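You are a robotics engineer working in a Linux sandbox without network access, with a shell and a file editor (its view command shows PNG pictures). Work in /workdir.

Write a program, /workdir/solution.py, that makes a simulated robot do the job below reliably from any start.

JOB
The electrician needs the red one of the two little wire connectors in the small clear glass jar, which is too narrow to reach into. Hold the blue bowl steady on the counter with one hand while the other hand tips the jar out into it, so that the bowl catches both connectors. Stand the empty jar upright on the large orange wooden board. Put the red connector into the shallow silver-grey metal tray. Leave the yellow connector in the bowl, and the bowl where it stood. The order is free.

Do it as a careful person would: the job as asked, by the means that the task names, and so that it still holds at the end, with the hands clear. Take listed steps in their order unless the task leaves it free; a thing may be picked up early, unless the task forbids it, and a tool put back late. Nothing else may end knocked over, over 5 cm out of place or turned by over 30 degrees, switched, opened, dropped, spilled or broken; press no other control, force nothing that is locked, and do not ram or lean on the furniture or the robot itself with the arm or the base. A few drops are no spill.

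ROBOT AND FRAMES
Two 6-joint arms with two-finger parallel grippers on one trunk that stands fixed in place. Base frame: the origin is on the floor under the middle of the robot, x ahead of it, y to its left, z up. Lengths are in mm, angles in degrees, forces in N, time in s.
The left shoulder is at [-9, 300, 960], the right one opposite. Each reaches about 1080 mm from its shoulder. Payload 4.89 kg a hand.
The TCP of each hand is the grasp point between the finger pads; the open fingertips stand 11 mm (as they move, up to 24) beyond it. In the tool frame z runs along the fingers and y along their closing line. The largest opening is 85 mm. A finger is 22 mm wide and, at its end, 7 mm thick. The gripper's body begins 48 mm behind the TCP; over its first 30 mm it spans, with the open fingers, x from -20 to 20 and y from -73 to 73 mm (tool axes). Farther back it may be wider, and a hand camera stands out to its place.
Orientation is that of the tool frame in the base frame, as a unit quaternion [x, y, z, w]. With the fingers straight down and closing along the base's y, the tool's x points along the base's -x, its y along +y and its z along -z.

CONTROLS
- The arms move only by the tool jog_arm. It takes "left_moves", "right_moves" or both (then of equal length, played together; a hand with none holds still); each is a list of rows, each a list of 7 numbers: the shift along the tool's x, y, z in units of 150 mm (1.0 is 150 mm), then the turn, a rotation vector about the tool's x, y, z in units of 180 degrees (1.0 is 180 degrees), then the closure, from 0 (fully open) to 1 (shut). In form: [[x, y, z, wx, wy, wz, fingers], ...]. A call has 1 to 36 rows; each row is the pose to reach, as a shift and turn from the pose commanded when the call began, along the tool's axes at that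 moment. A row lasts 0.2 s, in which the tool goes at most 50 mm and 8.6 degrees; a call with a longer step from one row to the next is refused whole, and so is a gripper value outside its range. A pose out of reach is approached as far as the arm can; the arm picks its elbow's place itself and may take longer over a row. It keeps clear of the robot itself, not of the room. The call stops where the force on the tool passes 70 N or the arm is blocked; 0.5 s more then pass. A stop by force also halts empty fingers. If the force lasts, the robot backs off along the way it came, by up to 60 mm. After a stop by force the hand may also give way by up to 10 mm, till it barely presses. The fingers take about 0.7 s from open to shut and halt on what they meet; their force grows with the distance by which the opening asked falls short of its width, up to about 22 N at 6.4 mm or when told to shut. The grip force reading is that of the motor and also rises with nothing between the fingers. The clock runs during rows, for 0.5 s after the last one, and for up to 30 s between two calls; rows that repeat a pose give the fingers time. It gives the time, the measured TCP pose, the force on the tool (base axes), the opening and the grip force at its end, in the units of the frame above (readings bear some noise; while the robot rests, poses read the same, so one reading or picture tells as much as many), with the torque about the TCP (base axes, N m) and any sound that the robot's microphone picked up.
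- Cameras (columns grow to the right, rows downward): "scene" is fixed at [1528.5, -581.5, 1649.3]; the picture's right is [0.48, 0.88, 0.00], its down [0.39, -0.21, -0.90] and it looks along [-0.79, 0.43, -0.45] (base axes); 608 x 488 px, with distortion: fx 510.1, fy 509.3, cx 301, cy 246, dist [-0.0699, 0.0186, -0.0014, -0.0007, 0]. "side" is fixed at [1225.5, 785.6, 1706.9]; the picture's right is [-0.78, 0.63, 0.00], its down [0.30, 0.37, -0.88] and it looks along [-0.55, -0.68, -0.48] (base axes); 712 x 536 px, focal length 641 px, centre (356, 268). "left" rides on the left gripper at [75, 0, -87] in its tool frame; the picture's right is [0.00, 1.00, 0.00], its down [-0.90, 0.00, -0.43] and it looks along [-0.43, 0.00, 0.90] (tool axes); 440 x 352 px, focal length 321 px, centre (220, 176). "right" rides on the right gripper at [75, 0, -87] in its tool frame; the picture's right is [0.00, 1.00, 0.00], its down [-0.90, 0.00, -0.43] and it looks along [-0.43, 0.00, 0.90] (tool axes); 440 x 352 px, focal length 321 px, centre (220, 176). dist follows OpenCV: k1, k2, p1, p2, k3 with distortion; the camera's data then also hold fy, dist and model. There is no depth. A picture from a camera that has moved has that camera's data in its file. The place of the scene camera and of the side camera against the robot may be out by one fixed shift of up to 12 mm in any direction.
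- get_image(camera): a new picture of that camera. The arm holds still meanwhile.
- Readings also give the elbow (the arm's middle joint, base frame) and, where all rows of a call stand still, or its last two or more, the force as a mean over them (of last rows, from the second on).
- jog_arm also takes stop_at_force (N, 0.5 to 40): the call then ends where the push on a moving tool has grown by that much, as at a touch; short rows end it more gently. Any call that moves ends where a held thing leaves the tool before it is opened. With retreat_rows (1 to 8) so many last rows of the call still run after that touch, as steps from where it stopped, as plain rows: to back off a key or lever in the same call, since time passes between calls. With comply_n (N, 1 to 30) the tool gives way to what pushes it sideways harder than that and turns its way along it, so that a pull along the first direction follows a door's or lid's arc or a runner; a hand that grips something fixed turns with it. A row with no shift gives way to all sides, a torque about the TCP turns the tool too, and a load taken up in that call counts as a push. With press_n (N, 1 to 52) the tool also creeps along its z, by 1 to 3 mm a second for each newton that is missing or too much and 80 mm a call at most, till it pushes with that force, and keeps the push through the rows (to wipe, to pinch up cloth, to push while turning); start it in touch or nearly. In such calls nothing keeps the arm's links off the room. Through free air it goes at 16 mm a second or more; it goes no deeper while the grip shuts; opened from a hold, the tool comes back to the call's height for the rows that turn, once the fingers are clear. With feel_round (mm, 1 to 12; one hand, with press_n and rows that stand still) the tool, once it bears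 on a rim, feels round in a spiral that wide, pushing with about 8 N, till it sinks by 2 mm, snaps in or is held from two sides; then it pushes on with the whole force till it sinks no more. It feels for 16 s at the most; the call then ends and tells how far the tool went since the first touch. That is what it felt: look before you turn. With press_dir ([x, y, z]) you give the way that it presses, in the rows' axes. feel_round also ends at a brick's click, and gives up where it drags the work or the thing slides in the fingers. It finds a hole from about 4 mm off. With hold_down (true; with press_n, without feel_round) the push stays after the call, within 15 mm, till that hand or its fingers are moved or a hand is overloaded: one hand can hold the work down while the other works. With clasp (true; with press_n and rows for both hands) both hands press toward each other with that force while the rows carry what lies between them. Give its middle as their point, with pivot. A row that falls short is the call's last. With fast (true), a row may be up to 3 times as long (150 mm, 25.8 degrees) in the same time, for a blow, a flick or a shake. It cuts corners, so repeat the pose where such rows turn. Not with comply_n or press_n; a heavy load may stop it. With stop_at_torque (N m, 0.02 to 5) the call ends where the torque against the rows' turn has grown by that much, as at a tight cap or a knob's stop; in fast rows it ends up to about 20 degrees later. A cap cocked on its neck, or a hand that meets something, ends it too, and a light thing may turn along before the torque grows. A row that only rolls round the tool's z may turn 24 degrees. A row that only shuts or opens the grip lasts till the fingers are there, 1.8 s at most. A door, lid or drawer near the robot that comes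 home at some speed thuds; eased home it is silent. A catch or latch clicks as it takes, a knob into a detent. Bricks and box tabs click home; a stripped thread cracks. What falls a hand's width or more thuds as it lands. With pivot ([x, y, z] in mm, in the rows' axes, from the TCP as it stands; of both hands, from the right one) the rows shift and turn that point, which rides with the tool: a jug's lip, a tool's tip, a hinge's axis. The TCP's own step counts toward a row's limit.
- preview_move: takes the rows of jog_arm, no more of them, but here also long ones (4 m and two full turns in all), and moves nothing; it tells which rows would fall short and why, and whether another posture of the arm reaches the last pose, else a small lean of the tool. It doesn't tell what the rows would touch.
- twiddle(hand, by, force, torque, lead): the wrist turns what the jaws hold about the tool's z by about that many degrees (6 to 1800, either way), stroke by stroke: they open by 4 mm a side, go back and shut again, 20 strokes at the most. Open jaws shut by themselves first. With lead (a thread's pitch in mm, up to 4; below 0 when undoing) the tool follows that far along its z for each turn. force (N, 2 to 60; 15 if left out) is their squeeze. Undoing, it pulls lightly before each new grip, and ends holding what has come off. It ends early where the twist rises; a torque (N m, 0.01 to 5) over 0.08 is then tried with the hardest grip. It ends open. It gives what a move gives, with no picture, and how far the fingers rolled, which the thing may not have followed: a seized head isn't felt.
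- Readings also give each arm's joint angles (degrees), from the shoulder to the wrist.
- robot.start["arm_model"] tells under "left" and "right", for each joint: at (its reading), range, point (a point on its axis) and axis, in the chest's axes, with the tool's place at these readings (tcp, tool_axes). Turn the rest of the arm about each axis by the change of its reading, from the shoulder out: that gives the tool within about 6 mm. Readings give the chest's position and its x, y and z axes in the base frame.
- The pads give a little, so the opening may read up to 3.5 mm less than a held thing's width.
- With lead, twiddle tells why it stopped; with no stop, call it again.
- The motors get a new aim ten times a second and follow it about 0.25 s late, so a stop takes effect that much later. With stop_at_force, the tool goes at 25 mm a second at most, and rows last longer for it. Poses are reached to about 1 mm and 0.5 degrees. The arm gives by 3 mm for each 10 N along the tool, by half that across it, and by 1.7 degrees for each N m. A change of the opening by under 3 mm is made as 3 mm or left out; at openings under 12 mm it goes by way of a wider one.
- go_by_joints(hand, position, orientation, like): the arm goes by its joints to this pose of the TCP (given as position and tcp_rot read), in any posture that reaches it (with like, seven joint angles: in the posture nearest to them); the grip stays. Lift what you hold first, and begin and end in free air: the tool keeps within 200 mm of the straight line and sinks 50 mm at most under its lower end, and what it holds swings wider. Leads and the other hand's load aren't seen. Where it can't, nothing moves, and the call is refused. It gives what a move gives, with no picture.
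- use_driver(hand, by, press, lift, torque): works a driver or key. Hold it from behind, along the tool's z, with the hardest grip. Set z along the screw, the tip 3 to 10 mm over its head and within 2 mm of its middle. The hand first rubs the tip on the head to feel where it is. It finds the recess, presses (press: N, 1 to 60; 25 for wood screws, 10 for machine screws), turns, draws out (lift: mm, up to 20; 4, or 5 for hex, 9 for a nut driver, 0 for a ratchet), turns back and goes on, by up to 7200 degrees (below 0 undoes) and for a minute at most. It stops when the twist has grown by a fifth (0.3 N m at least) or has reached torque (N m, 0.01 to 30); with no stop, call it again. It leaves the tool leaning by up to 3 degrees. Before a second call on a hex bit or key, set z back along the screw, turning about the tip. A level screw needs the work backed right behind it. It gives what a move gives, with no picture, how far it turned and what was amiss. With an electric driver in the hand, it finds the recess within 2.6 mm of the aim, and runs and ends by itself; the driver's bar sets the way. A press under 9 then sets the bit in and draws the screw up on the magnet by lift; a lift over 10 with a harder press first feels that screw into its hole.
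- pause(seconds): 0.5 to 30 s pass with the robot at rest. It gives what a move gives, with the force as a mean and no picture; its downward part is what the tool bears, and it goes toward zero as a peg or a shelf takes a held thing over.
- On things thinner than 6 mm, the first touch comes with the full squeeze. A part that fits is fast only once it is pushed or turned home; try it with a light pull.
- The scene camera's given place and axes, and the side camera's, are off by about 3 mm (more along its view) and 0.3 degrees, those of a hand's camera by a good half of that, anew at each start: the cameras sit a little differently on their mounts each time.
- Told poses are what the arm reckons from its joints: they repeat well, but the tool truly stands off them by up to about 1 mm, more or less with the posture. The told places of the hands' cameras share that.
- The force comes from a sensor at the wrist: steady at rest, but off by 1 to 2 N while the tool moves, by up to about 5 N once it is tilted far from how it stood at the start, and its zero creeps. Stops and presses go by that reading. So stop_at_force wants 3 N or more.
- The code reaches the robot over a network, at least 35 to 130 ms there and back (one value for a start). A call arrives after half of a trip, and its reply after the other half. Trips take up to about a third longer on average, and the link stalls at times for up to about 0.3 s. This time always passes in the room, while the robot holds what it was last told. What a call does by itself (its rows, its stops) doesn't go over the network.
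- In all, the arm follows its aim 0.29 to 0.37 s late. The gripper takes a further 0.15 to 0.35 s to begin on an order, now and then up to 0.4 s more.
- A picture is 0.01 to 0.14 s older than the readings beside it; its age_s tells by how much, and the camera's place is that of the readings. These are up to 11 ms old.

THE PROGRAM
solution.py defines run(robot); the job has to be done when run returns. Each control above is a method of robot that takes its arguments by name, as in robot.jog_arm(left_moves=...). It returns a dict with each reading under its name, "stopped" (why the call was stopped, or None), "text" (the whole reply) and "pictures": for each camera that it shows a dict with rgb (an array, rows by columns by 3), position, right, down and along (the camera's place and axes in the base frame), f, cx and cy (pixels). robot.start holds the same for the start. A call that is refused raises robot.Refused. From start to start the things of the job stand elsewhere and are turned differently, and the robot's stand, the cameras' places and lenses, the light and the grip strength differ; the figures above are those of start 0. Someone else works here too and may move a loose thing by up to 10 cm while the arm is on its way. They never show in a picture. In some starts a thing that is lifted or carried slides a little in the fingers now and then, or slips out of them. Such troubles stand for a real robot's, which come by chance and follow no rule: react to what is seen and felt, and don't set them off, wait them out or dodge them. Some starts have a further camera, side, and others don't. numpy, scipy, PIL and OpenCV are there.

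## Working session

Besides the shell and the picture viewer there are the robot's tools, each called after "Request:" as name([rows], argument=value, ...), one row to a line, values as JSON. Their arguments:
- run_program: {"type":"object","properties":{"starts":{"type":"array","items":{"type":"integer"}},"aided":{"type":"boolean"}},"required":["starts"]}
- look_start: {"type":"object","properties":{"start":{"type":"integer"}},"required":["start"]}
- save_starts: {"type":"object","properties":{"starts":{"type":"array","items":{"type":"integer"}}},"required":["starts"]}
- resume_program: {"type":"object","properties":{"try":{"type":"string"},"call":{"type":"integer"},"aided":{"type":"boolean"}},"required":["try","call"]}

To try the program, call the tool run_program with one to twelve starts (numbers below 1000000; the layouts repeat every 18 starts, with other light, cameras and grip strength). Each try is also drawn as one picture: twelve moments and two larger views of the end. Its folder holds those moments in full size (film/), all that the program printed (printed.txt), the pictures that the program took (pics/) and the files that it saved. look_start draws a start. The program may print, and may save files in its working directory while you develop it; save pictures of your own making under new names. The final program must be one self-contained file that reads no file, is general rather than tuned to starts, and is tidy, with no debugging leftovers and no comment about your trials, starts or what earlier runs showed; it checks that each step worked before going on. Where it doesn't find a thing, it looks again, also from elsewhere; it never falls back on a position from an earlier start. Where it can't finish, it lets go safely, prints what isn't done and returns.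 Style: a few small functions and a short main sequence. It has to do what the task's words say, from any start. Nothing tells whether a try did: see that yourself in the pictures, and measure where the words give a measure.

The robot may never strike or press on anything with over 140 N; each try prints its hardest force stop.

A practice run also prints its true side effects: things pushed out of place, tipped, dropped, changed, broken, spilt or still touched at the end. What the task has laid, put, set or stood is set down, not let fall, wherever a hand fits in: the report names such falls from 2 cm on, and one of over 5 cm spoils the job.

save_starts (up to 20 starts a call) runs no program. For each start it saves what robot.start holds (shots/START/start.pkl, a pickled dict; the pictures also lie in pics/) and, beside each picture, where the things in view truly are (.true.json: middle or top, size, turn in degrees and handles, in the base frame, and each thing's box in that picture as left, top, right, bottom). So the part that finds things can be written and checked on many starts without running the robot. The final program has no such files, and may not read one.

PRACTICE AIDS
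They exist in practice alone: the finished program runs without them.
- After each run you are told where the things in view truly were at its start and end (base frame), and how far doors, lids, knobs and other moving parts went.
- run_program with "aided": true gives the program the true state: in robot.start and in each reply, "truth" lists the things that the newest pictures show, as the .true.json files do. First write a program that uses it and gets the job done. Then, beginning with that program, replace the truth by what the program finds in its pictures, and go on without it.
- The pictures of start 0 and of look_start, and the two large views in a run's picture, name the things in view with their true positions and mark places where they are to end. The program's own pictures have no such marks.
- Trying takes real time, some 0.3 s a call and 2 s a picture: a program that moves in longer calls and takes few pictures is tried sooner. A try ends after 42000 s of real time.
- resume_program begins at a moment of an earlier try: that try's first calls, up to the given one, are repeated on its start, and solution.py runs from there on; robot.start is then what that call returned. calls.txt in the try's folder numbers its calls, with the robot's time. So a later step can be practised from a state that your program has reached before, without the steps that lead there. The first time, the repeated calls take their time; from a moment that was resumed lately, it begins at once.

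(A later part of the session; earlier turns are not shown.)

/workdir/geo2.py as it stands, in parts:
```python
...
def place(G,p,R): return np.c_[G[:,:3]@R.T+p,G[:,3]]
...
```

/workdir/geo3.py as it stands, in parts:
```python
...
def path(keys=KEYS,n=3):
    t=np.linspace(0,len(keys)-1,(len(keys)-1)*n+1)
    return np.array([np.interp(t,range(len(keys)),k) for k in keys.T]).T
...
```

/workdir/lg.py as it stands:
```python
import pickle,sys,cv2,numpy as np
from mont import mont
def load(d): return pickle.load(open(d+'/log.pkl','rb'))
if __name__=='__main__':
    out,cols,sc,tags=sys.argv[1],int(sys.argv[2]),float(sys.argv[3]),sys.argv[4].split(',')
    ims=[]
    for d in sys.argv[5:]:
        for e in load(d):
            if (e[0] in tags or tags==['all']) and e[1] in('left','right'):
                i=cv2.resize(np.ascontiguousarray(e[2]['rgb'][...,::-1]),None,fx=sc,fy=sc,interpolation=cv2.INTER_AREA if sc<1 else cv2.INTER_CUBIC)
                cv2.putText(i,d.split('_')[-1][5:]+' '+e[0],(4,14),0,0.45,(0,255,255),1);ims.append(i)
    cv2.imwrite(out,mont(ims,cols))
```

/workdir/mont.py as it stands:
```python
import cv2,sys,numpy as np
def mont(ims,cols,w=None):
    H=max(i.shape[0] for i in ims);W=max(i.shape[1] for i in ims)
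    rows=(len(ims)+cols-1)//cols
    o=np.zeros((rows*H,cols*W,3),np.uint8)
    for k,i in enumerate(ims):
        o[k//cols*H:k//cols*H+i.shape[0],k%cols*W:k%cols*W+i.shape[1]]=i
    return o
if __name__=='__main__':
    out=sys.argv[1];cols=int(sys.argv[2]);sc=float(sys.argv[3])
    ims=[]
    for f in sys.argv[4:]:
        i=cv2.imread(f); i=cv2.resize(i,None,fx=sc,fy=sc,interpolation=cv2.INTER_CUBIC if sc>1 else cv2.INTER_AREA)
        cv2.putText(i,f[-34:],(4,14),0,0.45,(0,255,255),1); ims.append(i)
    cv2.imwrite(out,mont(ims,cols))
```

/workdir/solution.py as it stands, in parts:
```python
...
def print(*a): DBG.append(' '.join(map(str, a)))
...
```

View /workdir/v/a.png

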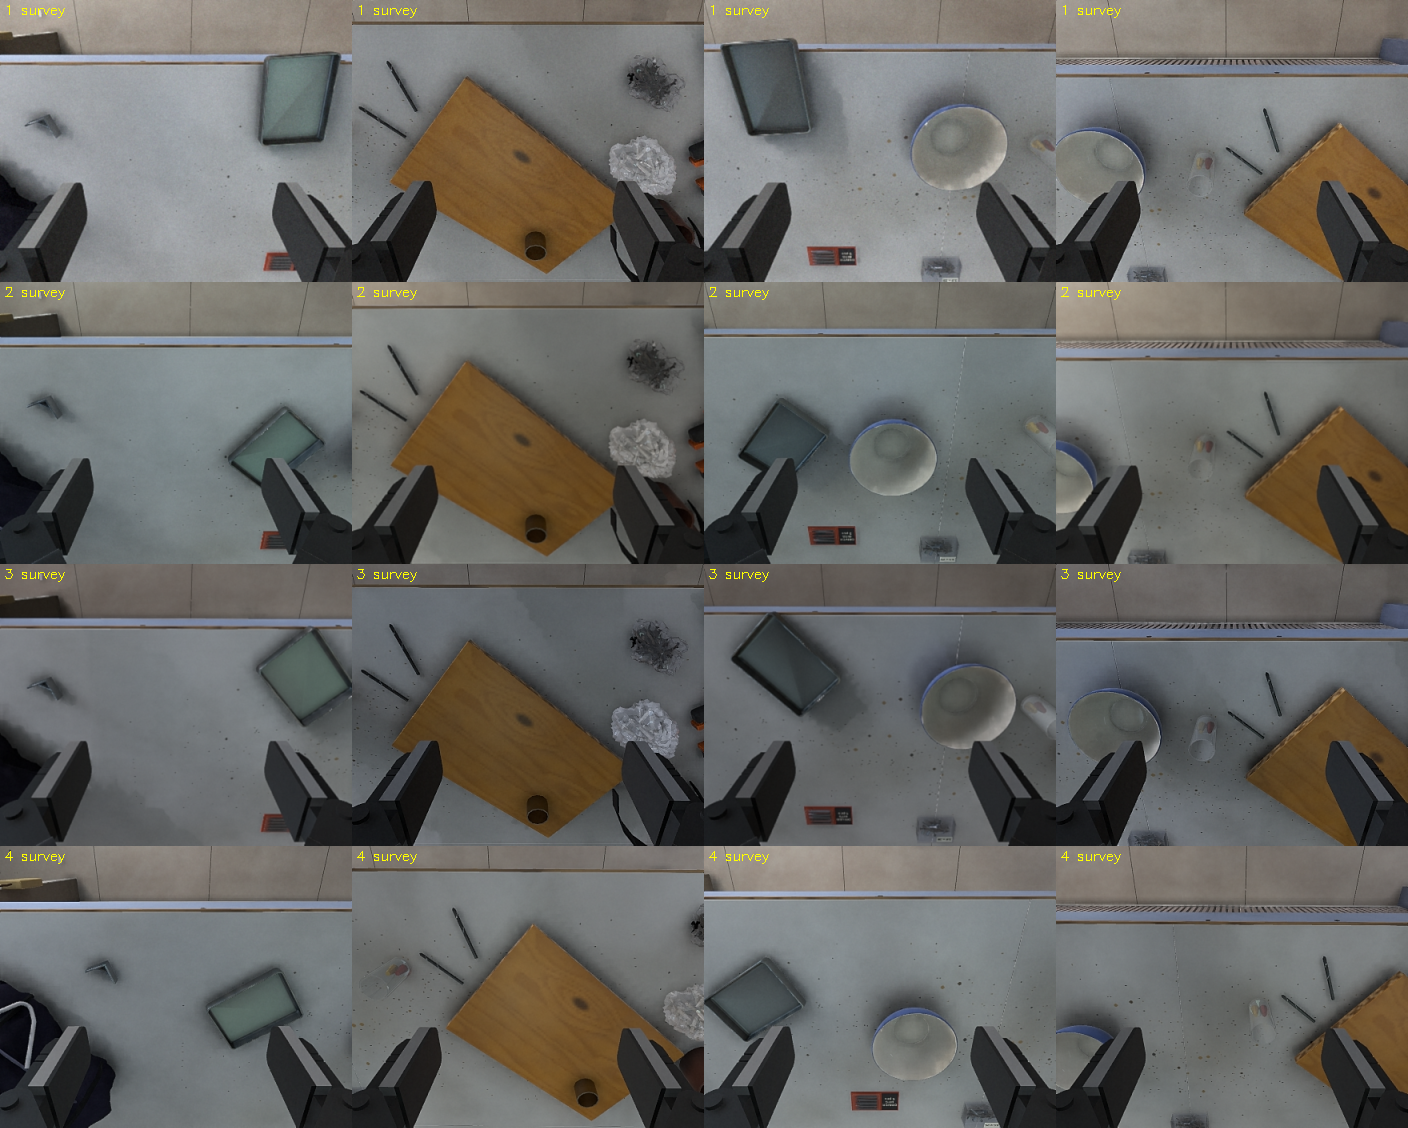

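View /workdir/v/b.png

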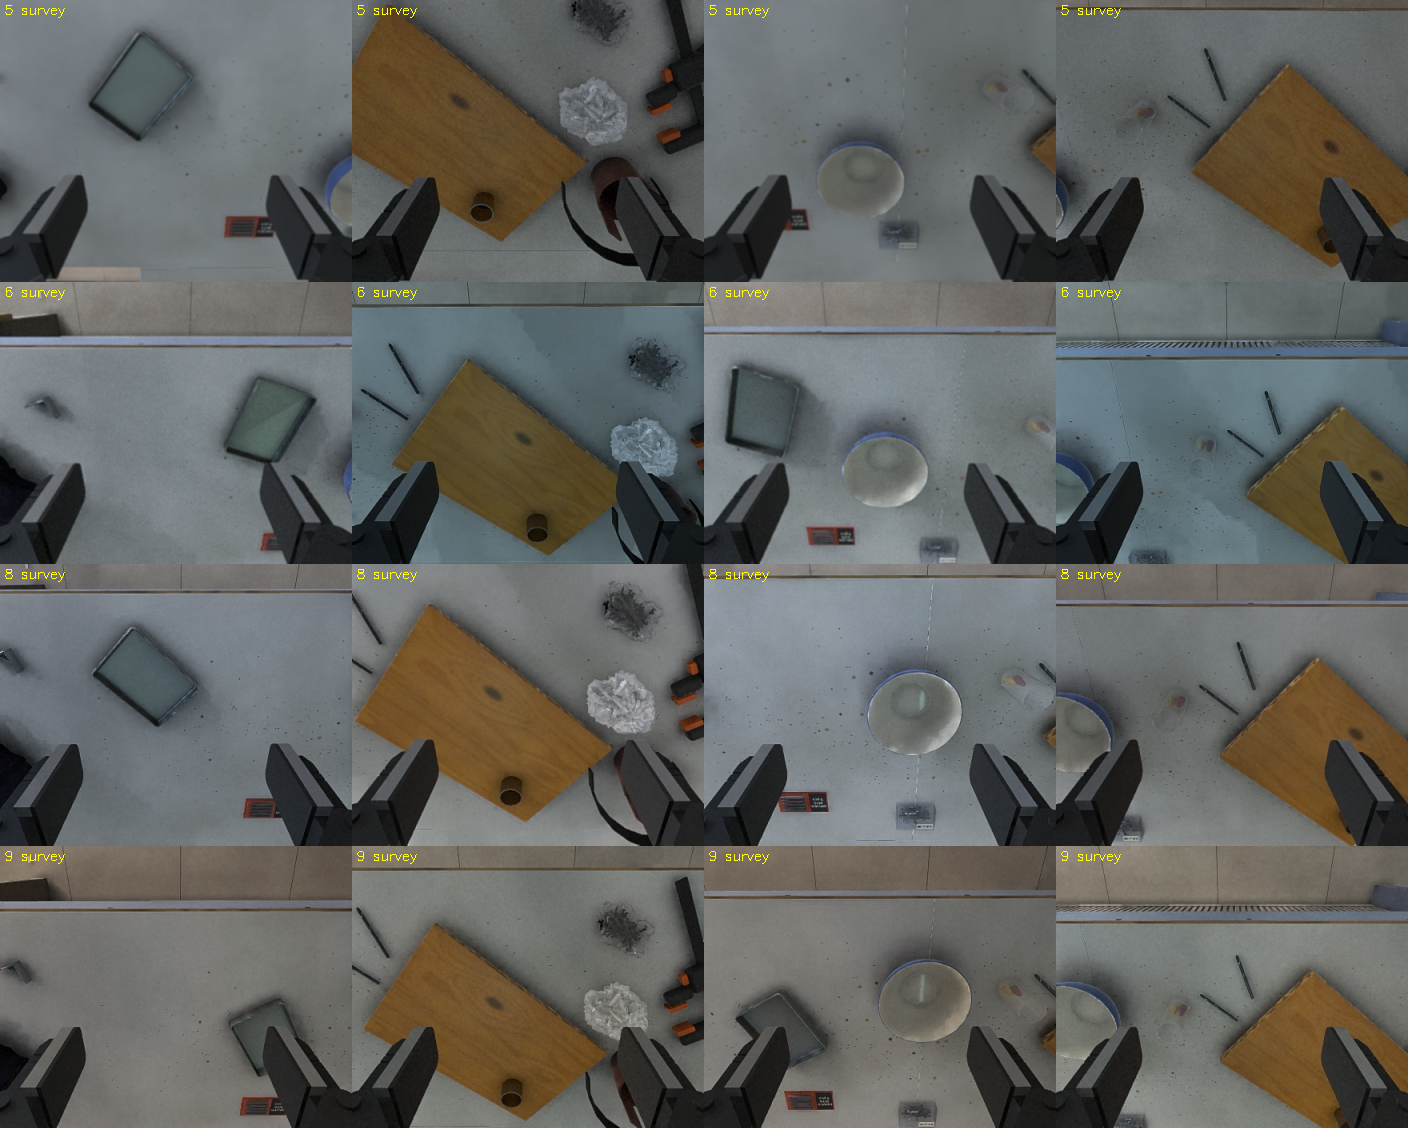

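```bash
cd /workdir && python lg.py v/a.png 4 0.8 bowl,jarhigh,jarpre,tray runs/006_start1 runs/006_start5 runs/006_start6 runs/006_start9 && grep -n -A14 PLAN runs/006_start6/dbg.txt | cut -c1-260
```

```text
45:PLAN 9.1 34.50369092168738 {'lean': 25, 'd': 45, 'turn': 10, 'dx': -4, 'g': (2, 6), 'depth': np.float64(1.5), 'clear': np.float64(3.2)}
46-move right t 75.5 err [-0.1  0.5 -0.1] op 33.7 0.2 F [0.9, -0.4, -0.4] [0.04, 0.17, 0.07] None []
47-move right t 76.8 err [-0.2 -0.7  0.2] op 33.7 0.0 F [1.3, -0.8, 0.4] [0.06, 0.21, 0.1] None []
48-     wire connector [786.0, -157.0, 1074.0] [16.0, 16.0, 24.0] -136.0 99 [1061.0, 1087.0]
49-     wire connector [766.0, -174.0, 1074.0] [16.0, 16.0, 24.0] 74.0 99 [1061.0, 1087.0]
50-   CONN red [ 788.1 -155.4 1074.2] 150 0.27
51-   CONN yellow [ 768.8 -171.8 1074.2] 178 0.15
52-move right t 78.7 err [ 0.4  0.3 -0.6] op 33.7 0.1 F [0.8, -0.5, -0.4] [0.05, 0.15, 0.06] None []
53-move right t 81.3 err [-0.5 -1.2  3.9] op 33.7 0.0 F [0.4, -1.0, 0.6] [0.09, 0.1, 0.06] stopped in row 10 (right hand): the force on the tool changed by as much as was asked; the commanded pose now lies on the row's line, as far along as the tool got ["stop
54-TOUCH [-0.49069802  0.00798728 -0.13101838]
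55-move right t 82.6 err [ 0.1  0.5 -0.3] op 33.7 0.0 F [1.0, -1.1, -0.5] [0.12, 0.16, 0.08] None []
56-     wire connector [786.0, -157.0, 1074.0] [16.0, 16.0, 24.0] -136.0 99 [1061.0, 1087.0]
57-     wire connector [766.0, -174.0, 1074.0] [16.0, 16.0, 24.0] 74.0 99 [1061.0, 1087.0]
58-move right t 84.3 err [-0.1 -2.   6. ] op 13.3 28.1 F [0.9, -4.9, 9.0] [0.13, 0.19, 0.08] None []
59-move right t 85.3 err [  6.3  12.9 -27.4] op 0.0 23.4 F [0.1, -0.7, 1.4] [0.05, 0.1, 0.04] stopped in row 2 (right hand): the force on the tool passed its limit at 70 N (the readings are from after the stop); the commanded pose is now the measured one ['sto
```

View /workdir/v/a.png

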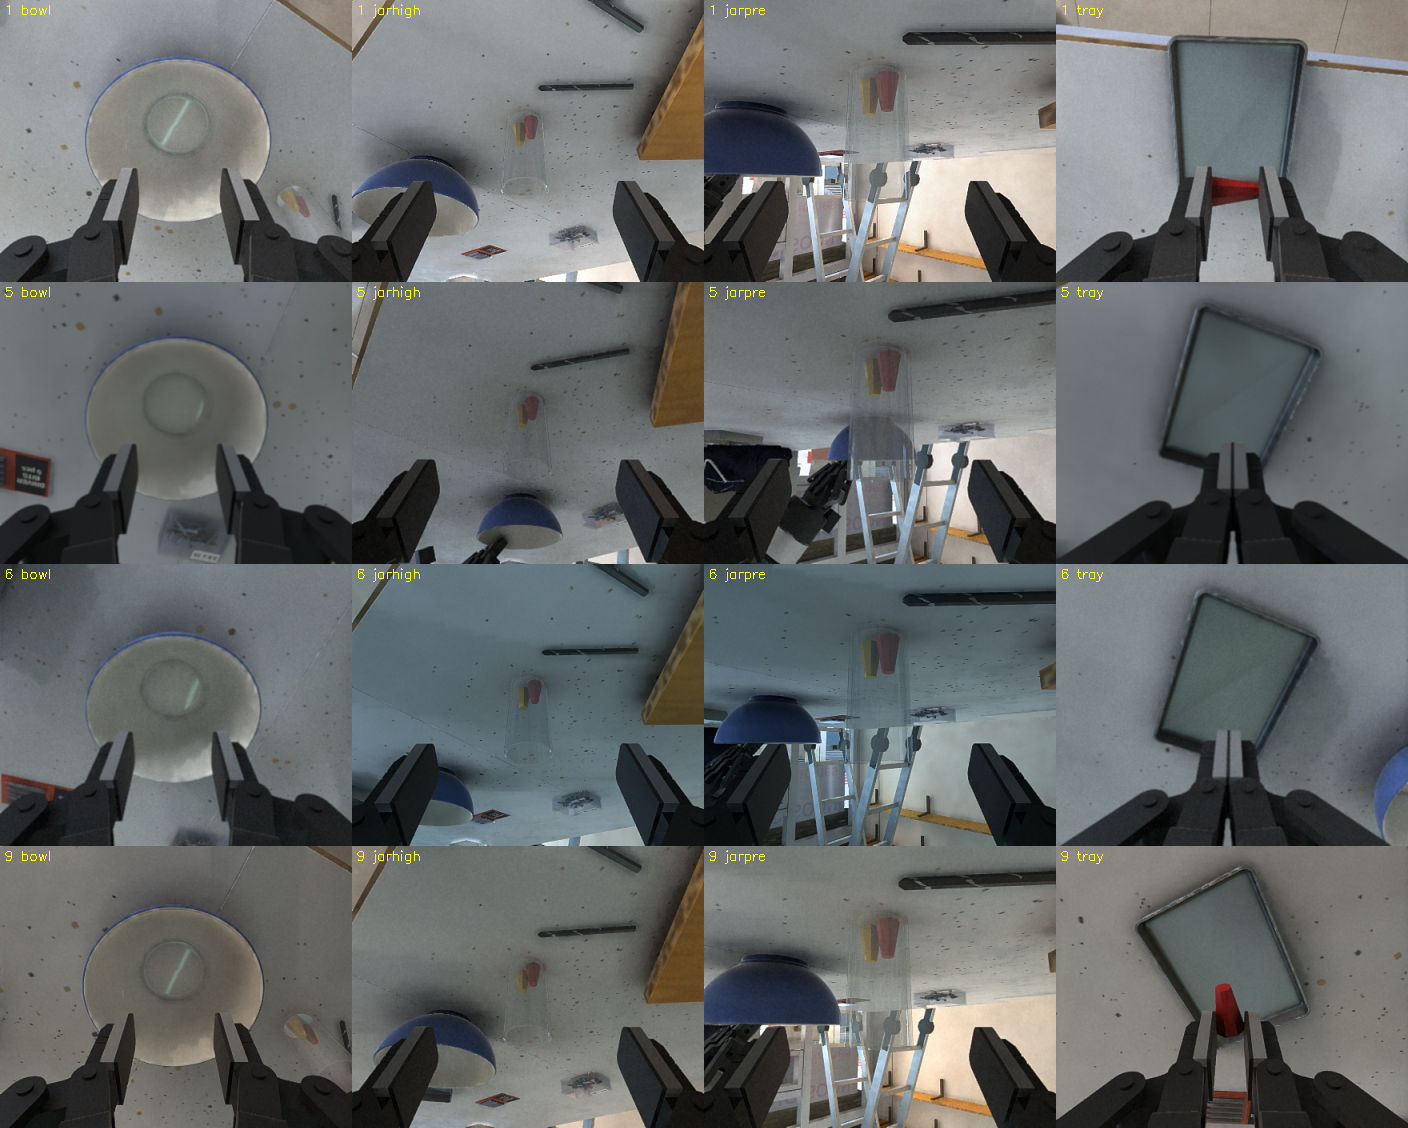

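```bash
cd /workdir && cat > cast.py <<'E'
import glob,numpy as np,cv2
from lg import load
for d in sorted(glob.glob('runs/006_*'))[:6]:
    print(d)
    for c in ('left','right'):
        o=[]
        for e in load(d):
            if e[1]!=c or e[0] not in('survey','jarhigh','stood2','bowl','inbowl','atpick','tray'): continue
            L=np.log(cv2.GaussianBlur(e[2]['rgb'].astype(np.float32),(0,0),1.5)+4)
            ch=np.stack([L[...,0]-L[...,1],L[...,1]-L[...,2],L.mean(2)],-1)
            f=np.r_[ch[325:,:50].reshape(-1,3),ch[325:,-50:].reshape(-1,3)]
            o.append(f"{e[0][:6]} {np.median(ch.reshape(-1,3),0).round(2)} f{np.median(f,0)[:2].round(2)}")
        print(' ',c,' | '.join(o))
E
python cast.py; python - <<'E'
import sys; sys.path.insert(0,'/workdir')
from lg import load
e=load('/workdir/runs/006_start1')[1]
print({k:(v if k!='rgb' else v.shape) for k,v in e[2].items()}); print(e[3][:3])
E
```

```text
runs/006_start1
  left survey [-0.    0.01  4.72] f[0.02 0.  ] | survey [-0.01  0.    4.84] f[ 0.   -0.01] | jarhig [-0.02 -0.01  4.96] f[0.06 0.05] | stood2 [0.1  0.09 4.49] f[0.02 0.01]
  right survey [-0.02 -0.02  5.06] f[-0.02 -0.03] | survey [-0.02 -0.01  4.94] f[-0.01 -0.02] | bowl [-0.02 -0.01  4.97] f[-0.01 -0.01] | inbowl [-0.02 -0.01  4.85] f[-0.02 -0.02] | inbowl [-0.02 -0.01  4.9 ] f[-0.02 -0.02] | atpick [-0.    0.04  4.37] f[-0.01 -0.02] | tray [-0.02 -0.02  5.  ] f[-0.02 -0.02]
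runs/006_start11
  left survey [0.05 0.03 4.75] f[0.05 0.03] | survey [0.04 0.03 4.9 ] f[0.04 0.02] | jarhig [0.02 0.02 4.98] f[0.1  0.09] | stood2 [0.16 0.13 4.58] f[0.08 0.06]
  right survey [0.06 0.02 4.98] f[0.07 0.02] | survey [0.07 0.03 4.94] f[0.06 0.03] | bowl [0.06 0.03 4.94] f[0.08 0.04] | inbowl [0.06 0.04 5.04] f[0.09 0.04] | inbowl [0.06 0.04 4.92] f[0.09 0.04] | atpick [0.08 0.1  4.35] f[0.11 0.06] | tray [0.06 0.01 4.94] f[0.08 0.03]
runs/006_start12
  left survey [0.02 0.02 4.77] f[0.03 0.01] | survey [0.   0.01 5.02] f[ 0.02 -0.  ] | jarhig [0.   0.01 5.  ] f[0.07 0.04] | stood2 [0.12 0.1  4.46] f[0.07 0.05]
  right survey [-0.02 -0.04  5.1 ] f[-0.02 -0.06] | survey [-0.02 -0.03  5.16] f[-0.01 -0.05] | bowl [-0.01 -0.02  4.97] f[-0.   -0.03] | inbowl [-0.01 -0.02  5.01] f[ 0.01 -0.04] | inbowl [-0.01 -0.02  5.04] f[ 0.   -0.04] | atpick [0.01 0.03 4.45] f[ 0.   -0.03] | tray [-0.02 -0.04  5.08] f[-0.01 -0.03]
runs/006_start14
  left survey [-0.03 -0.    4.85] f[-0.03 -0.05] | survey [-0.04 -0.01  4.91] f[-0.03 -0.06] | jarhig [-0.04 -0.02  4.94] f[-0.01 -0.02] | stood2 [0.09 0.08 4.53] f[ 0.   -0.01]
  right survey [-0.06 -0.03  5.05] f[-0.07 -0.05] | survey [-0.07 -0.01  5.04] f[-0.08 -0.06] | bowl [-0.07 -0.01  5.03] f[-0.08 -0.04] | inbowl [-0.07 -0.01  4.99] f[-0.07 -0.04] | inbowl [-0.07 -0.01  4.99] f[-0.07 -0.04] | atpick [-0.06  0.03  4.44] f[-0.04  0.  ] | tray [-0.07 -0.03  5.04] f[-0.04 -0.03]
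runs/006_start15
  left survey [0.03 0.05 4.58] f[0.05 0.04] | survey [0.02 0.04 4.67] f[0.04 0.03] | jarhig [0.01 0.03 4.78] f[0.08 0.07] | stood2 [0.18 0.15 4.27] f[0.09 0.09]
  right survey [-0.04 -0.01  4.84] f[-0.05 -0.04] | survey [-0.04  0.01  4.79] f[-0.04 -0.02] | bowl [-0.03  0.01  4.76] f[-0.01  0.02] | inbowl [-0.03  0.01  4.7 ] f[-0.01  0.01] | inbowl [-0.03  0.01  4.74] f[-0.01  0.02] | atpick [-0.01  0.05  4.27] f[0.02 0.06] | tray [-0.05 -0.01  4.68] f[-0.01  0.01]
runs/006_start2
  left survey [0.   0.04 4.59] f[0.01 0.03] | survey [-0.01  0.04  4.72] f[-0.01  0.01] | jarhig [-0.02  0.03  4.76] f[0.05 0.08] | stood2 [0.11 0.14 4.39] f[0.03 0.04]
  right survey [-0.07 -0.02  4.85] f[-0.08 -0.04] | survey [-0.07 -0.01  4.76] f[-0.08 -0.04] | bowl [-0.07 -0.    4.63] f[-0.06 -0.01] | inbowl [-0.07 -0.    4.65] f[-0.05 -0.01] | inbowl [-0.07 -0.    4.61] f[-0.06 -0.02] | atpick [-0.07  0.02  4.24] f[-0.06 -0.01] | tray [-0.07 -0.02  4.75] f[-0.06 -0.01]
{'position': array([ 484.7, -559.9, 1486.3]), 'right': array([-6.e-04,  1.e+00,  6.e-04]), 'down': array([9.020e-01, 2.000e-04, 4.317e-01]), 'along': array([ 4.317e-01,  8.000e-04, -9.020e-01]), 'f': 321.3, 'cx': 220.0, 'cy': 176.0, 'age_s': 0.023, 'rgb': (352, 440, 3)}
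[{'name': 'cereal bowl', 'centre': [693.0, -67.0, 1094.0], 'size': [150.0, 148.0, 68.0], 'yaw': -19.0, 'tilt': 0, 'foot_top_z': [1060.0, 1128.0]}, {'name': 'small jar', 'centre': [710.0, 100.0, 1103.0], 'size': [44.0, 44.0, 85.0], 'yaw': -90.0, 'tilt': 0, 'foot_top_z': [1060.0, 1145.0]}, {'name': 'veneered shelf board', 'centre': [848.0, 405.0, 1084.0], 'size': [390.0, 250.0, 16.0], 'yaw': -130.0, 'tilt': 0, 'foot_top_z': [1076.0, 1092.0]}]
```

```bash
cd /workdir && python lg.py v/a.png 6 0.55 jarat,poured,overboard,stood,stood2,prehold runs/006_start1 runs/006_start5 runs/006_start6 runs/006_start9
```

```text
(no output)
```

View /workdir/v/a.png

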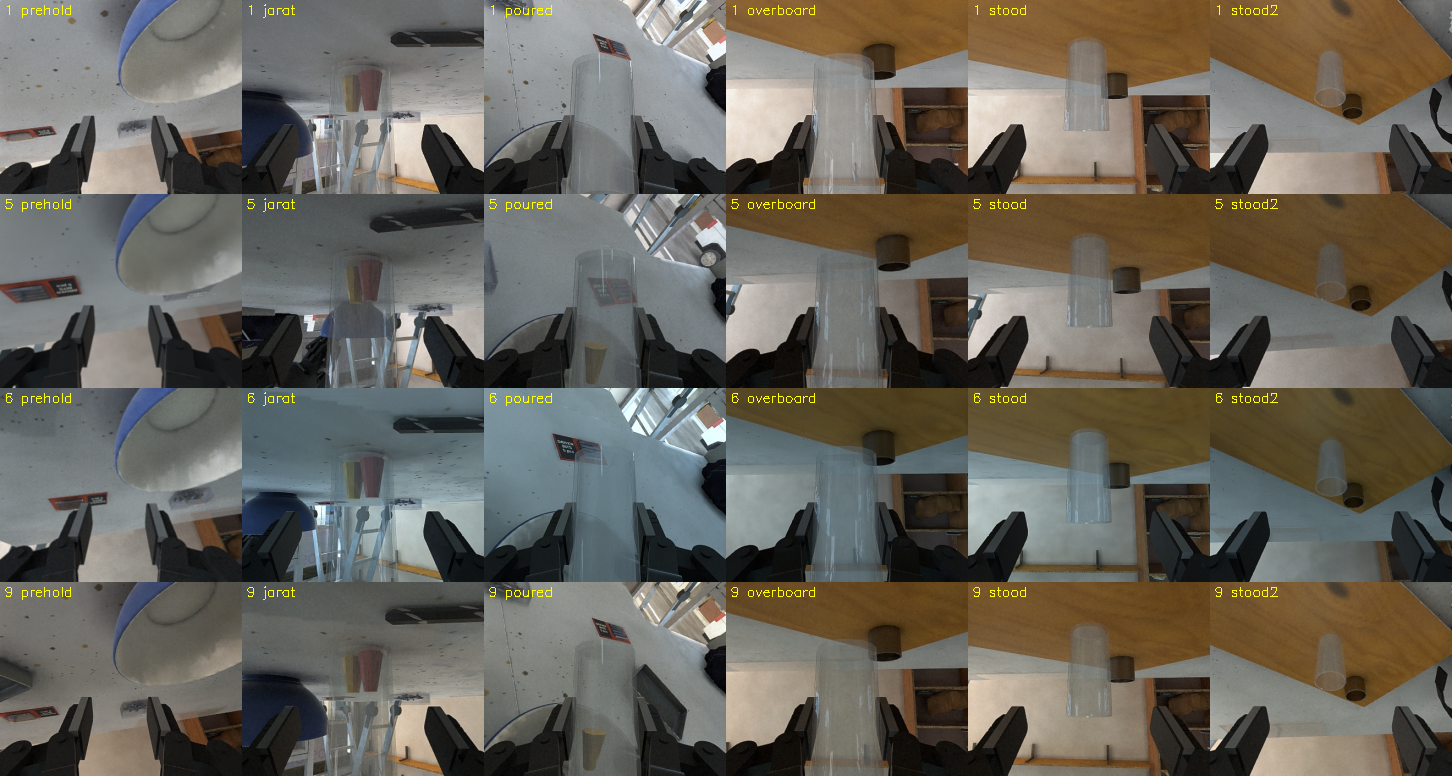

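```bash
cd /workdir && cat > vis.py <<'E'
import itertools, cv2, numpy as np
from scipy import ndimage
from scipy.spatial.transform import Rotation as Rot
X, Y, Z = np.eye(3)
COUNTER = 1060.0
def u(deg):
    a = np.radians(deg)
    return np.stack([np.cos(a), np.sin(a), 0 * a], -1)

class Picture:
    def __init__(self, data, cast=None, shift=0):
        self.place = np.array(data['position']) + shift
        self.axes = np.array([data['right'], data['down'], data['along']], float)
        self.f, self.centre = data['f'], np.array([data['cx'], data['cy']]) - 0.5
        self.rgb = data['rgb']
        log = np.log(cv2.GaussianBlur(data['rgb'].astype(np.float32), (0, 0), 0.8) + 4)
        tints = -np.diff(log)
        self.cast = np.median(tints, axis=(0, 1)) if cast is None else cast
        self.red, self.yellow = np.moveaxis(tints - self.cast, -1, 0)
        self.light = log.mean(-1)
    def pixel(self, points):
        d = (points - self.place) @ self.axes.T
        return d[..., :2] / np.maximum(d[..., 2:], 1) * self.f + self.centre
    def point(self, pixel, z):
        ray = np.append((pixel - self.centre) / self.f, 1) @ self.axes
        return self.place + ray * (z - self.place[2]) / ray[2]
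    def read(self, plane, points):
        px = self.pixel(points)
        return ndimage.map_coordinates(plane, [px[..., 1], px[..., 0]], order=1, cval=np.nan)
    def step(self, plane, inner, outer, full):
        return np.nan_to_num(np.tanh((self.read(plane, outer) - self.read(plane, inner)) / full))

def search(score, guess, span, cell, rounds=3):
    best, span, cell = (np.array(v, float) for v in (guess, span, cell))
    for _ in range(rounds):
        grid = best + np.stack(np.meshgrid(*[np.arange(-s, s + c / 2, c) for s, c in zip(span, cell)]), -1).reshape(-1, len(best))
        values = np.concatenate([score(part) for part in np.array_split(grid, len(grid) // 5000 + 1)])
        best, span, cell = grid[values.argmax()], cell, cell / 3
    return best, values.max()

def flat(v): return np.c_[v[:, :2], np.full(len(v), COUNTER)][:, None]

def find_bowl(pic, near, span):
    ring = u(np.arange(0, 360, 6.0)); blue = -pic.red - pic.yellow
    score = lambda v: pic.step(blue, flat(v) + 70.5 * ring + 68 * Z, flat(v) + 74.5 * ring + 68 * Z, 0.25).mean(1)
    return search(score, near[:2], [span, span], [3, 3])

def find_tray(pic, near, span):
    t = np.linspace(-0.8, 0.8, 8)
    normal = np.repeat([[1, 0], [-1, 0], [0, 1], [0, -1]], 8, 0)
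    edge = (normal + np.tile(t, 4)[:, None] * np.abs(normal[:, ::-1])) * [75, 55]
    def score(v):
        at = lambda e: flat(v) + 18 * Z + e[:, :1] * u(v[:, 2:]) + e[:, 1:] * u(v[:, 2:] + 90)
        s = pic.step(pic.light, at(edge - 4 * normal), at(edge + 8 * normal), 0.2).reshape(-1, 4, 8).mean(2)
        return s.mean(1)
    return search(score, [*near[:2], 90], [span, span, 90], [7, 7, 9])
E
cat > t1.py <<'E'
import glob,time
from vis import *
from lg import load
def tr(e,n):
    return [t for t in e[3] if n in t['name']]
for d in sorted(glob.glob('runs/00[56]_*')):
    L=load(d);cast={};K={}
    for e in L:
        for t in e[3]: K.setdefault(t['name'],t)
    B=np.array(K['cereal bowl']['centre']);T=np.array(K['drip tray']['centre'])
    ob=[];ot=[]
    for e in L:
        if e[1]=='scene':continue
        p=Picture(e[2],cast.get(e[1]));cast.setdefault(e[1],p.cast)
        if e[0] in('survey','bowl','prehold','inbowl'):
            t0=time.time()
            Bt=np.array(tr(e,'bowl')[0]['centre']) if tr(e,'bowl') else B
            v,s=find_bowl(p,p.point(p.centre-[0,30],COUNTER) if e[0]=='survey' else B,270 if e[0]=='survey' else 120)
            ob.append(f"{e[0][:2]}{e[1][0]} {(v-Bt[:2]).round(1)} {s:.2f}")
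        if e[0] in('survey','tray'):
            v,s=find_tray(p,p.point(p.centre-[0,30],COUNTER) if e[0]=='survey' else T,270 if e[0]=='survey' else 120)
            ot.append(f"{e[0][:2]}{e[1][0]} {(v[:2]-T[:2]).round(0)} {s:.2f}")
    print(d[-7:],'B',' | '.join(ob));print('   T',' | '.join(ot),round(time.time()-t0,1))
E
python t1.py
```

```text
_start0 B sur [  36.5 -155.9] 0.12 | sul [-82.7 545.1] 0.31 | sur [0.  2.7] 0.49 | sul [ 53.2 547.3] 0.34 | bor [0.  2.7] 0.62 | prr [2.  3.3] 0.28 | inr [0.  2.3] 0.66 | inr [0.  2.7] 0.65
   T sur [-7.  1.] 0.89 | sul [ 196. 1140.] 0.76 | sur [171. 592.] 0.54 | sul [143. 394.] 0.55 | trr [-1.  5.] 0.91 0.2
start13 B sur [ 137.6 -303.7] 0.13 | sul [ 79.6 531.6] 0.37 | sur [0.4 1. ] 0.52 | sul [2.  2.2] 0.41 | bor [1. 1.] 0.56 | prr [3.3 1. ] 0.28 | inr [1.7 1. ] 0.55 | inr [1.7 1. ] 0.55
   T sur [-7. -7.] 0.69 | sul [  67. 1051.] 0.55 | sur [-11.  -0.] 0.74 | sul [-80. 388.] 0.52 | trr [-1.  3.] 0.89 0.2
start16 B sur [-345.4 -764.1] 0.13 | sul [127.4 516.8] 0.37 | sur [-0.6 -0.7] 0.41 | sul [-0.4  1.5] 0.36 | bor [1.  1.3] 0.50 | prr [2.7 1.3] 0.26 | inr [2.  1.3] 0.51 | inr [2.  1.3] 0.51
   T sur [-6. -3.] 0.97 | sul [ 261. 1049.] 0.57 | sur [-4.  8.] 0.83 | sul [117. 783.] 0.61 | trr [-4. -2.] 0.95 0.2
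_start1 B sur [-236.4 -667.2] 0.11 | sul [163.9 580.9] 0.35 | sur [0.7 4.2] 0.48 | sul [1.4 0.3] 0.45 | bor [-2.   1.7] 0.43 | prr [1.  2.3] 0.24 | inr [-2.3  2. ] 0.43 | inr [-2.  2.] 0.43
   T sur [-4. -0.] 0.99 | sul [ 351. 1048.] 0.56 | sur [-0.  7.] 0.97 | sul [280. 778.] 0.52 | trr [-0.  4.] 0.90 0.2
start11 B sur [ 117.9 -282.7] 0.13 | sul [213.8 527.4] 0.30 | sur [-3.   0.3] 0.42 | sul [2.5 3.4] 0.30 | bor [-1.3  0.3] 0.45 | prr [-5.  0.] 0.25 | inr [-1.3  0.7] 0.43 | inr [-1.3  0.7] 0.42
   T sur [-8.  4.] 0.99 | sul [ 197. 1293.] 0.55 | sur [208. 178.] 0.63 | sul [-15. 950.] 0.54 | trr [-6.  6.] 0.87 0.2
start12 B sur [-290.8 -776.6] 0.12 | sul [179.  503.6] 0.37 | sur [ 0.2 -3. ] 0.38 | sul [-0.9  1.7] 0.43 | bor [1.7 0.7] 0.48 | prr [0.3 0.7] 0.28 | inr [1.  0.7] 0.41 | inr [1. 1.] 0.41
   T sur [-12.  -4.] 0.82 | sul [ 121. 1006.] 0.61 | sur [-11.   6.] 0.79 | sul [ -1. 727.] 0.62 | trr [ 1. -0.] 0.96 0.2
start14 B sur [ 135.9 -700.2] 0.13 | sul [252.3 607.5] 0.37 | sur [2.3 0.9] 0.46 | sul [-0.8  3.1] 0.41 | bor [2.3 2.3] 0.51 | prr [3.7 1.3] 0.24 | inr [2.  2.3] 0.50 | inr [1.7 2.3] 0.50
   T sur [-7. -3.] 0.84 | sul [ 187. 1032.] 0.55 | sur [-5.  9.] 0.81 | sul [ 43. 767.] 0.62 | trr [-0.  4.] 0.92 0.2
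start15 B sur [  50.8 -609.3] 0.13 | sul [167.5 695. ] 0.35 | sur [-0.8  1.4] 0.44 | sul [-75.  570.8] 0.25 | bor [0.3 2.3] 0.50 | prr [0.7 2.7] 0.26 | inr [0.3 1.7] 0.48 | inr [0.3 2. ] 0.47
   T sur [-10.  -4.] 0.83 | sul [ 181. 1055.] 0.61 | sur [-8. 10.] 0.73 | sul [ 29. 793.] 0.65 | trr [-6.  1.] 0.89 0.2
_start2 B sur [ -35.4 -601.2] 0.13 | sul [113.4 681.9] 0.35 | sur [0.8 0.2] 0.50 | sul [ 28.1 431.1] 0.28 | bor [3. 2.] 0.37 | prr [1.  1.3] 0.27 | inr [3.  2.7] 0.34 | inr [3. 3.] 0.33
   T sur [ -9. -14.] 0.84 | sul [ 188. 1041.] 0.54 | sur [-4.  6.] 0.82 | sul [108. 682.] 0.48 | trr [-3. -3.] 0.93 0.2
_start3 B sur [ 224.6 -275. ] 0.13 | sul [165.3 565.3] 0.36 | sur [-1.   0.5] 0.48 | sul [-0.8  2.4] 0.57 | bor [-1.  2.] 0.44 | prr [-2.   1.7] 0.25 | inr [-0.3  2.7] 0.42 | inr [-0.3  2.3] 0.42
   T sur [-8. -9.] 0.89 | sul [341. 834.] 0.53 | sur [-4. 13.] 0.87 | sul [ 28. 309.] 0.52 | trr [1. 4.] 0.84 0.2
_start4 B sur [  18.1 -636.3] 0.13 | sul [131.7 681.9] 0.36 | sur [0.6 1.5] 0.53 | sul [-97.8 549.4] 0.25 | bor [0.3 2. ] 0.60 | prr [3.  2.7] 0.28 | inr [0.3 2.7] 0.62 | inr [0.  2.7] 0.62
   T sur [-6. -3.] 0.93 | sul [ 235. 1046.] 0.55 | sur [-3.  7.] 0.96 | sul [ 94. 780.] 0.62 0.1
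_start5 B sur [ 115.5 -217. ] 0.16 | sul [ 71.4 593.1] 0.28 | sur [-4.1  2. ] 0.46 | sul [-142.1  456.3] 0.28 | bor [-3.   0.3] 0.54 | prr [-3.   1.3] 0.27 | inr [-2.7  1. ] 0.57 | inr [-2.7  1.3] 0.56
   T sur [-7.  6.] 0.88 | sul [ 249. 1241.] 0.67 | sur [309. 167.] 0.56 | sul [ 296. 1019.] 0.56 | trr [-3.  1.] 0.88 0.2
_start6 B sur [ 140.  -142.4] 0.12 | sul [ 83.5 695.4] 0.36 | sur [ 0.5 -1.3] 0.45 | sul [1.000e-01 4.442e+02] 0.31 | bor [ 2.  -0.3] 0.54 | prr [ 4.  -0.3] 0.26 | inr [1.7 0.3] 0.56 | inr [1.7 0.3] 0.56
   T sur [-5. -6.] 0.98 | sul [271. 557.] 0.55 | sur [-5.  7.] 0.96 | sul [165. 290.] 0.52 | trr [ 1. -3.] 0.91 0.2
_start8 B sur [ 174.3 -234. ] 0.13 | sul [178.8 541.2] 0.31 | sur [-2.8 -0. ] 0.56 | sul [-38.2 403.3] 0.32 | bor [-1.3 -0.7] 0.55 | prr [-1.7  0. ] 0.27 | inr [-1.7 -0.3] 0.54 | inr [-1.7 -0.3] 0.54
   T sur [-5.  3.] 0.97 | sul [ 307. 1038.] 0.62 | sur [251. 190.] 0.52 | sul [106. 816.] 0.51 | trr [-4.  1.] 0.88 0.2
_start9 B sur [ 126.5 -279.3] 0.15 | sul [149.  591.3] 0.29 | sur [-0.2 -1.7] 0.52 | sul [2.3 1.7] 0.28 | bor [ 1.  -0.7] 0.59 | prr [ 2.  -0.7] 0.28 | inr [1. 0.] 0.62 | inr [0.7 0. ] 0.62
   T sur [-14.  -9.] 0.79 | sul [176. 825.] 0.53 | sur [-7.  4.] 0.76 | sul [-94. 682.] 0.56 | trr [-2.  4.] 0.88 0.2
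```

```bash
cd /workdir && cat > t2.py <<'E'
import glob
from vis import *
from lg import load
from mont import mont
ims=[]
def tip(w): return np.sqrt(57.5**2-(w/2-5.7)**2)-33
for d in ['runs/006_start1','runs/006_start5','runs/006_start9']:
  for tag in('survey','bowl','prepick'):
    e=[e for e in load(d) if e[0]==tag and e[1]=='right'][0];pic=Picture(e[2]);r=e[4]
    p=np.array(r['right_position']);R=Rot.from_quat(r['right_tcp_rot']).as_matrix();w=r['right_opening']
    o=(pic.pixel(p+R@[11,-w/2,tip(w)])-[50,15]).astype(int)
    im=cv2.resize(np.ascontiguousarray(pic.rgb[o[1]:o[1]+80,o[0]:o[0]+90,::-1]),None,fx=5,fy=5,interpolation=cv2.INTER_CUBIC)
    im=np.clip(im*1.4,0,255).astype(np.uint8)
    for x,y,z in((11,0,0),(11,7,0),(-11,0,0),(11,0,-20),(11,7,-20)):
        q=(pic.pixel(p+R@[x,-(w/2+y),tip(w)+z])-o+.5)*5
        cv2.circle(im,tuple(q.astype(int)),2,(0,0,255),-1)
    ims.append(im)
cv2.imwrite('v/a.png',mont(ims,3))
E
python t2.py
```

```text
(no output)
```

View /workdir/v/a.png

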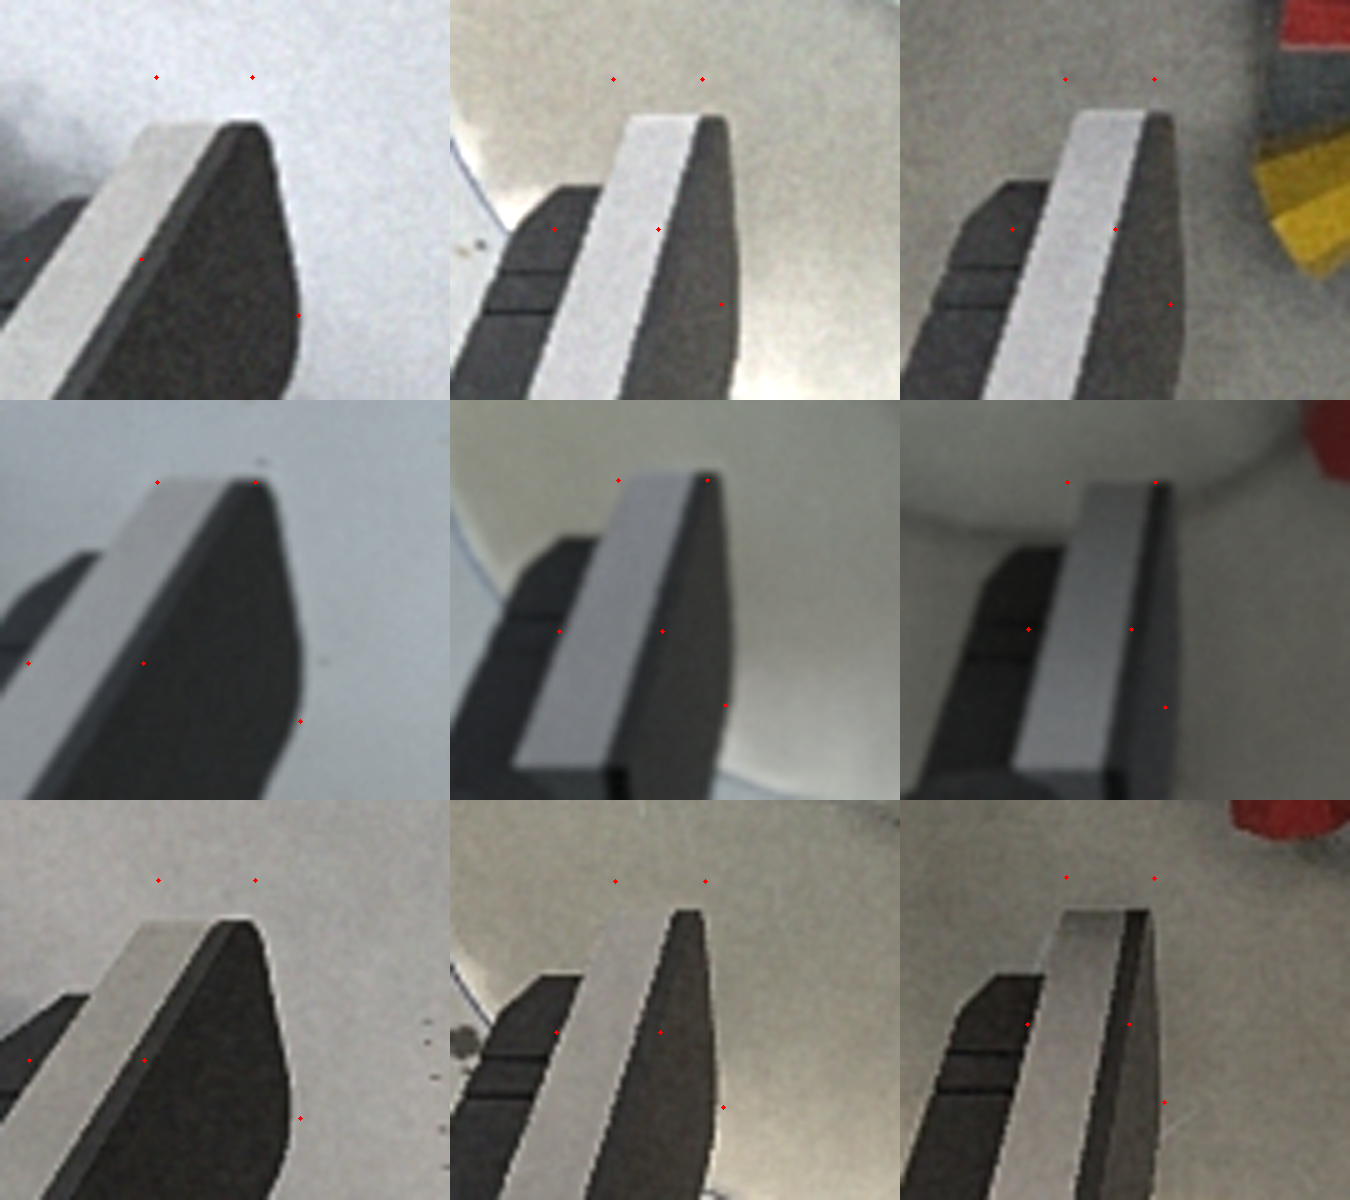

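```bash
cd /workdir && cat >> vis.py <<'E'

def tip(w): return np.sqrt(57.5 ** 2 - (w / 2 - 5.7) ** 2) - 33
def pad_outline(w, grow, rc=4.0):
    a = np.radians(np.linspace(0, 90, 4))
    near = np.c_[11 - rc + (rc + grow) * np.cos(a), -rc + (rc + grow) * np.sin(a)]
    end = np.c_[np.linspace(-4, 4, 4), np.full(4, grow)]
    far = np.c_[np.full(4, -11 - grow), np.linspace(-8, -20, 4)]
    xz = np.r_[near[1:], end, near * [-1, 1], far]
    pts = np.c_[xz[:, 0], np.full(len(xz), w / 2), xz[:, 1] + tip(w)]
    pts = np.r_[pts, [[11, w / 2 + 1.4 + grow, tip(w) - d] for d in (5, 10, 15, 20)], [[11 + grow * 1.3, w / 2 + .7, tip(w) - 1.5]] * 2]
    return np.r_[pts, pts * [1, -1, 1]]
E
cat > t3.py <<'E'
import glob
from vis import *
from lg import load
from mont import mont
ims=[];E=[]
def outline(w,pic,p,R,rc=4.0,th=1.3):
    a=np.radians([20,45,70,90])
    xz=np.r_[np.c_[11-rc+rc*np.cos(a),-rc+rc*np.sin(a)][2:],[[3,0],[0,0],[-3,0]],np.c_[-11+rc-rc*np.cos(a),-rc+rc*np.sin(a)][::-1],[[-11,-7],[-11,-11],[-11,-15]]]
    return xz
for d in sorted(glob.glob('runs/00[56]_*')):
    L=load(d);out=[]
    for e in [e for e in L if e[0]=='survey' and e[1]=='right']:
        pic=Picture(e[2]);r=e[4]
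        p=np.array(r['right_position']);R=Rot.from_quat(r['right_tcp_rot']).as_matrix();w=r['right_opening']
        I,O=pad_outline(w,-.7),pad_outline(w,.7)
        v,s=search(lambda v:pic.step(pic.light,p+(I+v[:,None])@R.T,p+(O+v[:,None])@R.T,1.0).mean(1),[0,0,0],[7,7,7],[.7,.7,.7])
        out.append(f'{v.round(1)} {s:.2f}')
    e=[e for e in L if e[0]=='inbowl'] or [e for e in L if e[0]=='bowl'];e=e[0];r=e[4];R2=Rot.from_quat(r['right_tcp_rot']).as_matrix()
    Bt=np.array([t for t in e[3] if 'bowl' in t['name']][0]['centre'])
    b0=find_bowl(Picture(e[2],pic.cast),Bt,9)[0]-Bt[:2];b1=find_bowl(Picture(e[2],pic.cast,-R2@v),Bt,9)[0]-Bt[:2]
    print(d[-7:],*out,b0.round(1),b1.round(1));E.append([*v,*b0,*b1])
    o=(pic.pixel(p+R@[11,-w/2,tip(w)])-[40,15]).astype(int)
    im=cv2.resize(np.ascontiguousarray(pic.rgb[o[1]:o[1]+90,o[0]:o[0]+70,::-1]),None,fx=4,fy=4,interpolation=cv2.INTER_CUBIC)
    for P,c in((I,(0,0,255)),(O,(255,0,0))):
        for q in (pic.pixel(p+(P+v)@R.T)-o+.5)*4: cv2.circle(im,tuple(q.astype(int)),1,c,-1)
    ims.append(im)
print(np.mean(E,0).round(2),np.std(E,0).round(2))
cv2.imwrite('v/a.png',mont(ims[:10],5))
E
python t3.py
```

```text
_start0 [-0.2  1.1  0.4] 0.58 [0.2 1.4 0.6] 0.60 [0.  2.3] [0.7 1. ]
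start13 [-1.   0.3 -2.7] 0.55 [-1.   0.  -2.4] 0.57 [1.7 1. ] [0.3 0.3]
start16 [-1.5  1.1  1.6] 0.35 [-1.5 -0.1  1.5] 0.53 [2.  1.3] [0.7 0.7]
_start1 [ 2.   2.6 -5.6] 0.60 [ 1.9  2.2 -5.1] 0.61 [-2.3  2. ] [0.7 1. ]
start11 [0.9 0.9 2.5] 0.59 [0.5 0.6 3. ] 0.57 [-1.3  0.7] [-0.3  0.3]
start12 [-1.9  1.1  3.1] 0.36 [-1.9  0.4  3.1] 0.48 [1.  0.7] [0. 0.]
start14 [-2.6  1.   1.3] 0.29 [-2.3  0.4  1.2] 0.45 [2.  2.3] [0.3 1. ]
start15 [-1.1  2.3  1.9] 0.33 [-1.6  1.5  1.6] 0.48 [0.3 1.7] [-0.3  0. ]
_start2 [-3.   1.5  6.1] 0.54 [-2.7  1.2  6.3] 0.51 [3.  2.7] [1.3 0.3]
_start3 [-0.8  1.7  2.8] 0.55 [-0.4  1.3  2.4] 0.59 [-0.3  2.7] [0.3 1. ]
_start4 [-0.5  2.   0.4] 0.38 [-1.2  1.6  0.4] 0.60 [0.3 2.7] [-0.3  0.7]
_start5 [ 1.9  0.9 -0.2] 0.50 [ 1.9  0.9 -0.4] 0.51 [-2.7  1. ] [-0.7  0.7]
_start6 [-1.4 -0.9  0.9] 0.46 [-1.9 -1.1  0.9] 0.52 [1.7 0.3] [-0.3  0.7]
_start8 [ 1.8  0.1 -3.3] 0.57 [ 1.7 -0.3 -3.3] 0.59 [-1.7 -0.3] [-0.7  0.3]
_start9 [-0.6  0.  -1.2] 0.56 [-0.3 -0.6 -0.5] 0.57 [1. 0.] [0.3 0.3]
[-0.57  0.63  0.62  0.31  1.4   0.13  0.56] [1.49 0.9  2.7  1.64 0.98 0.56 0.34]
```

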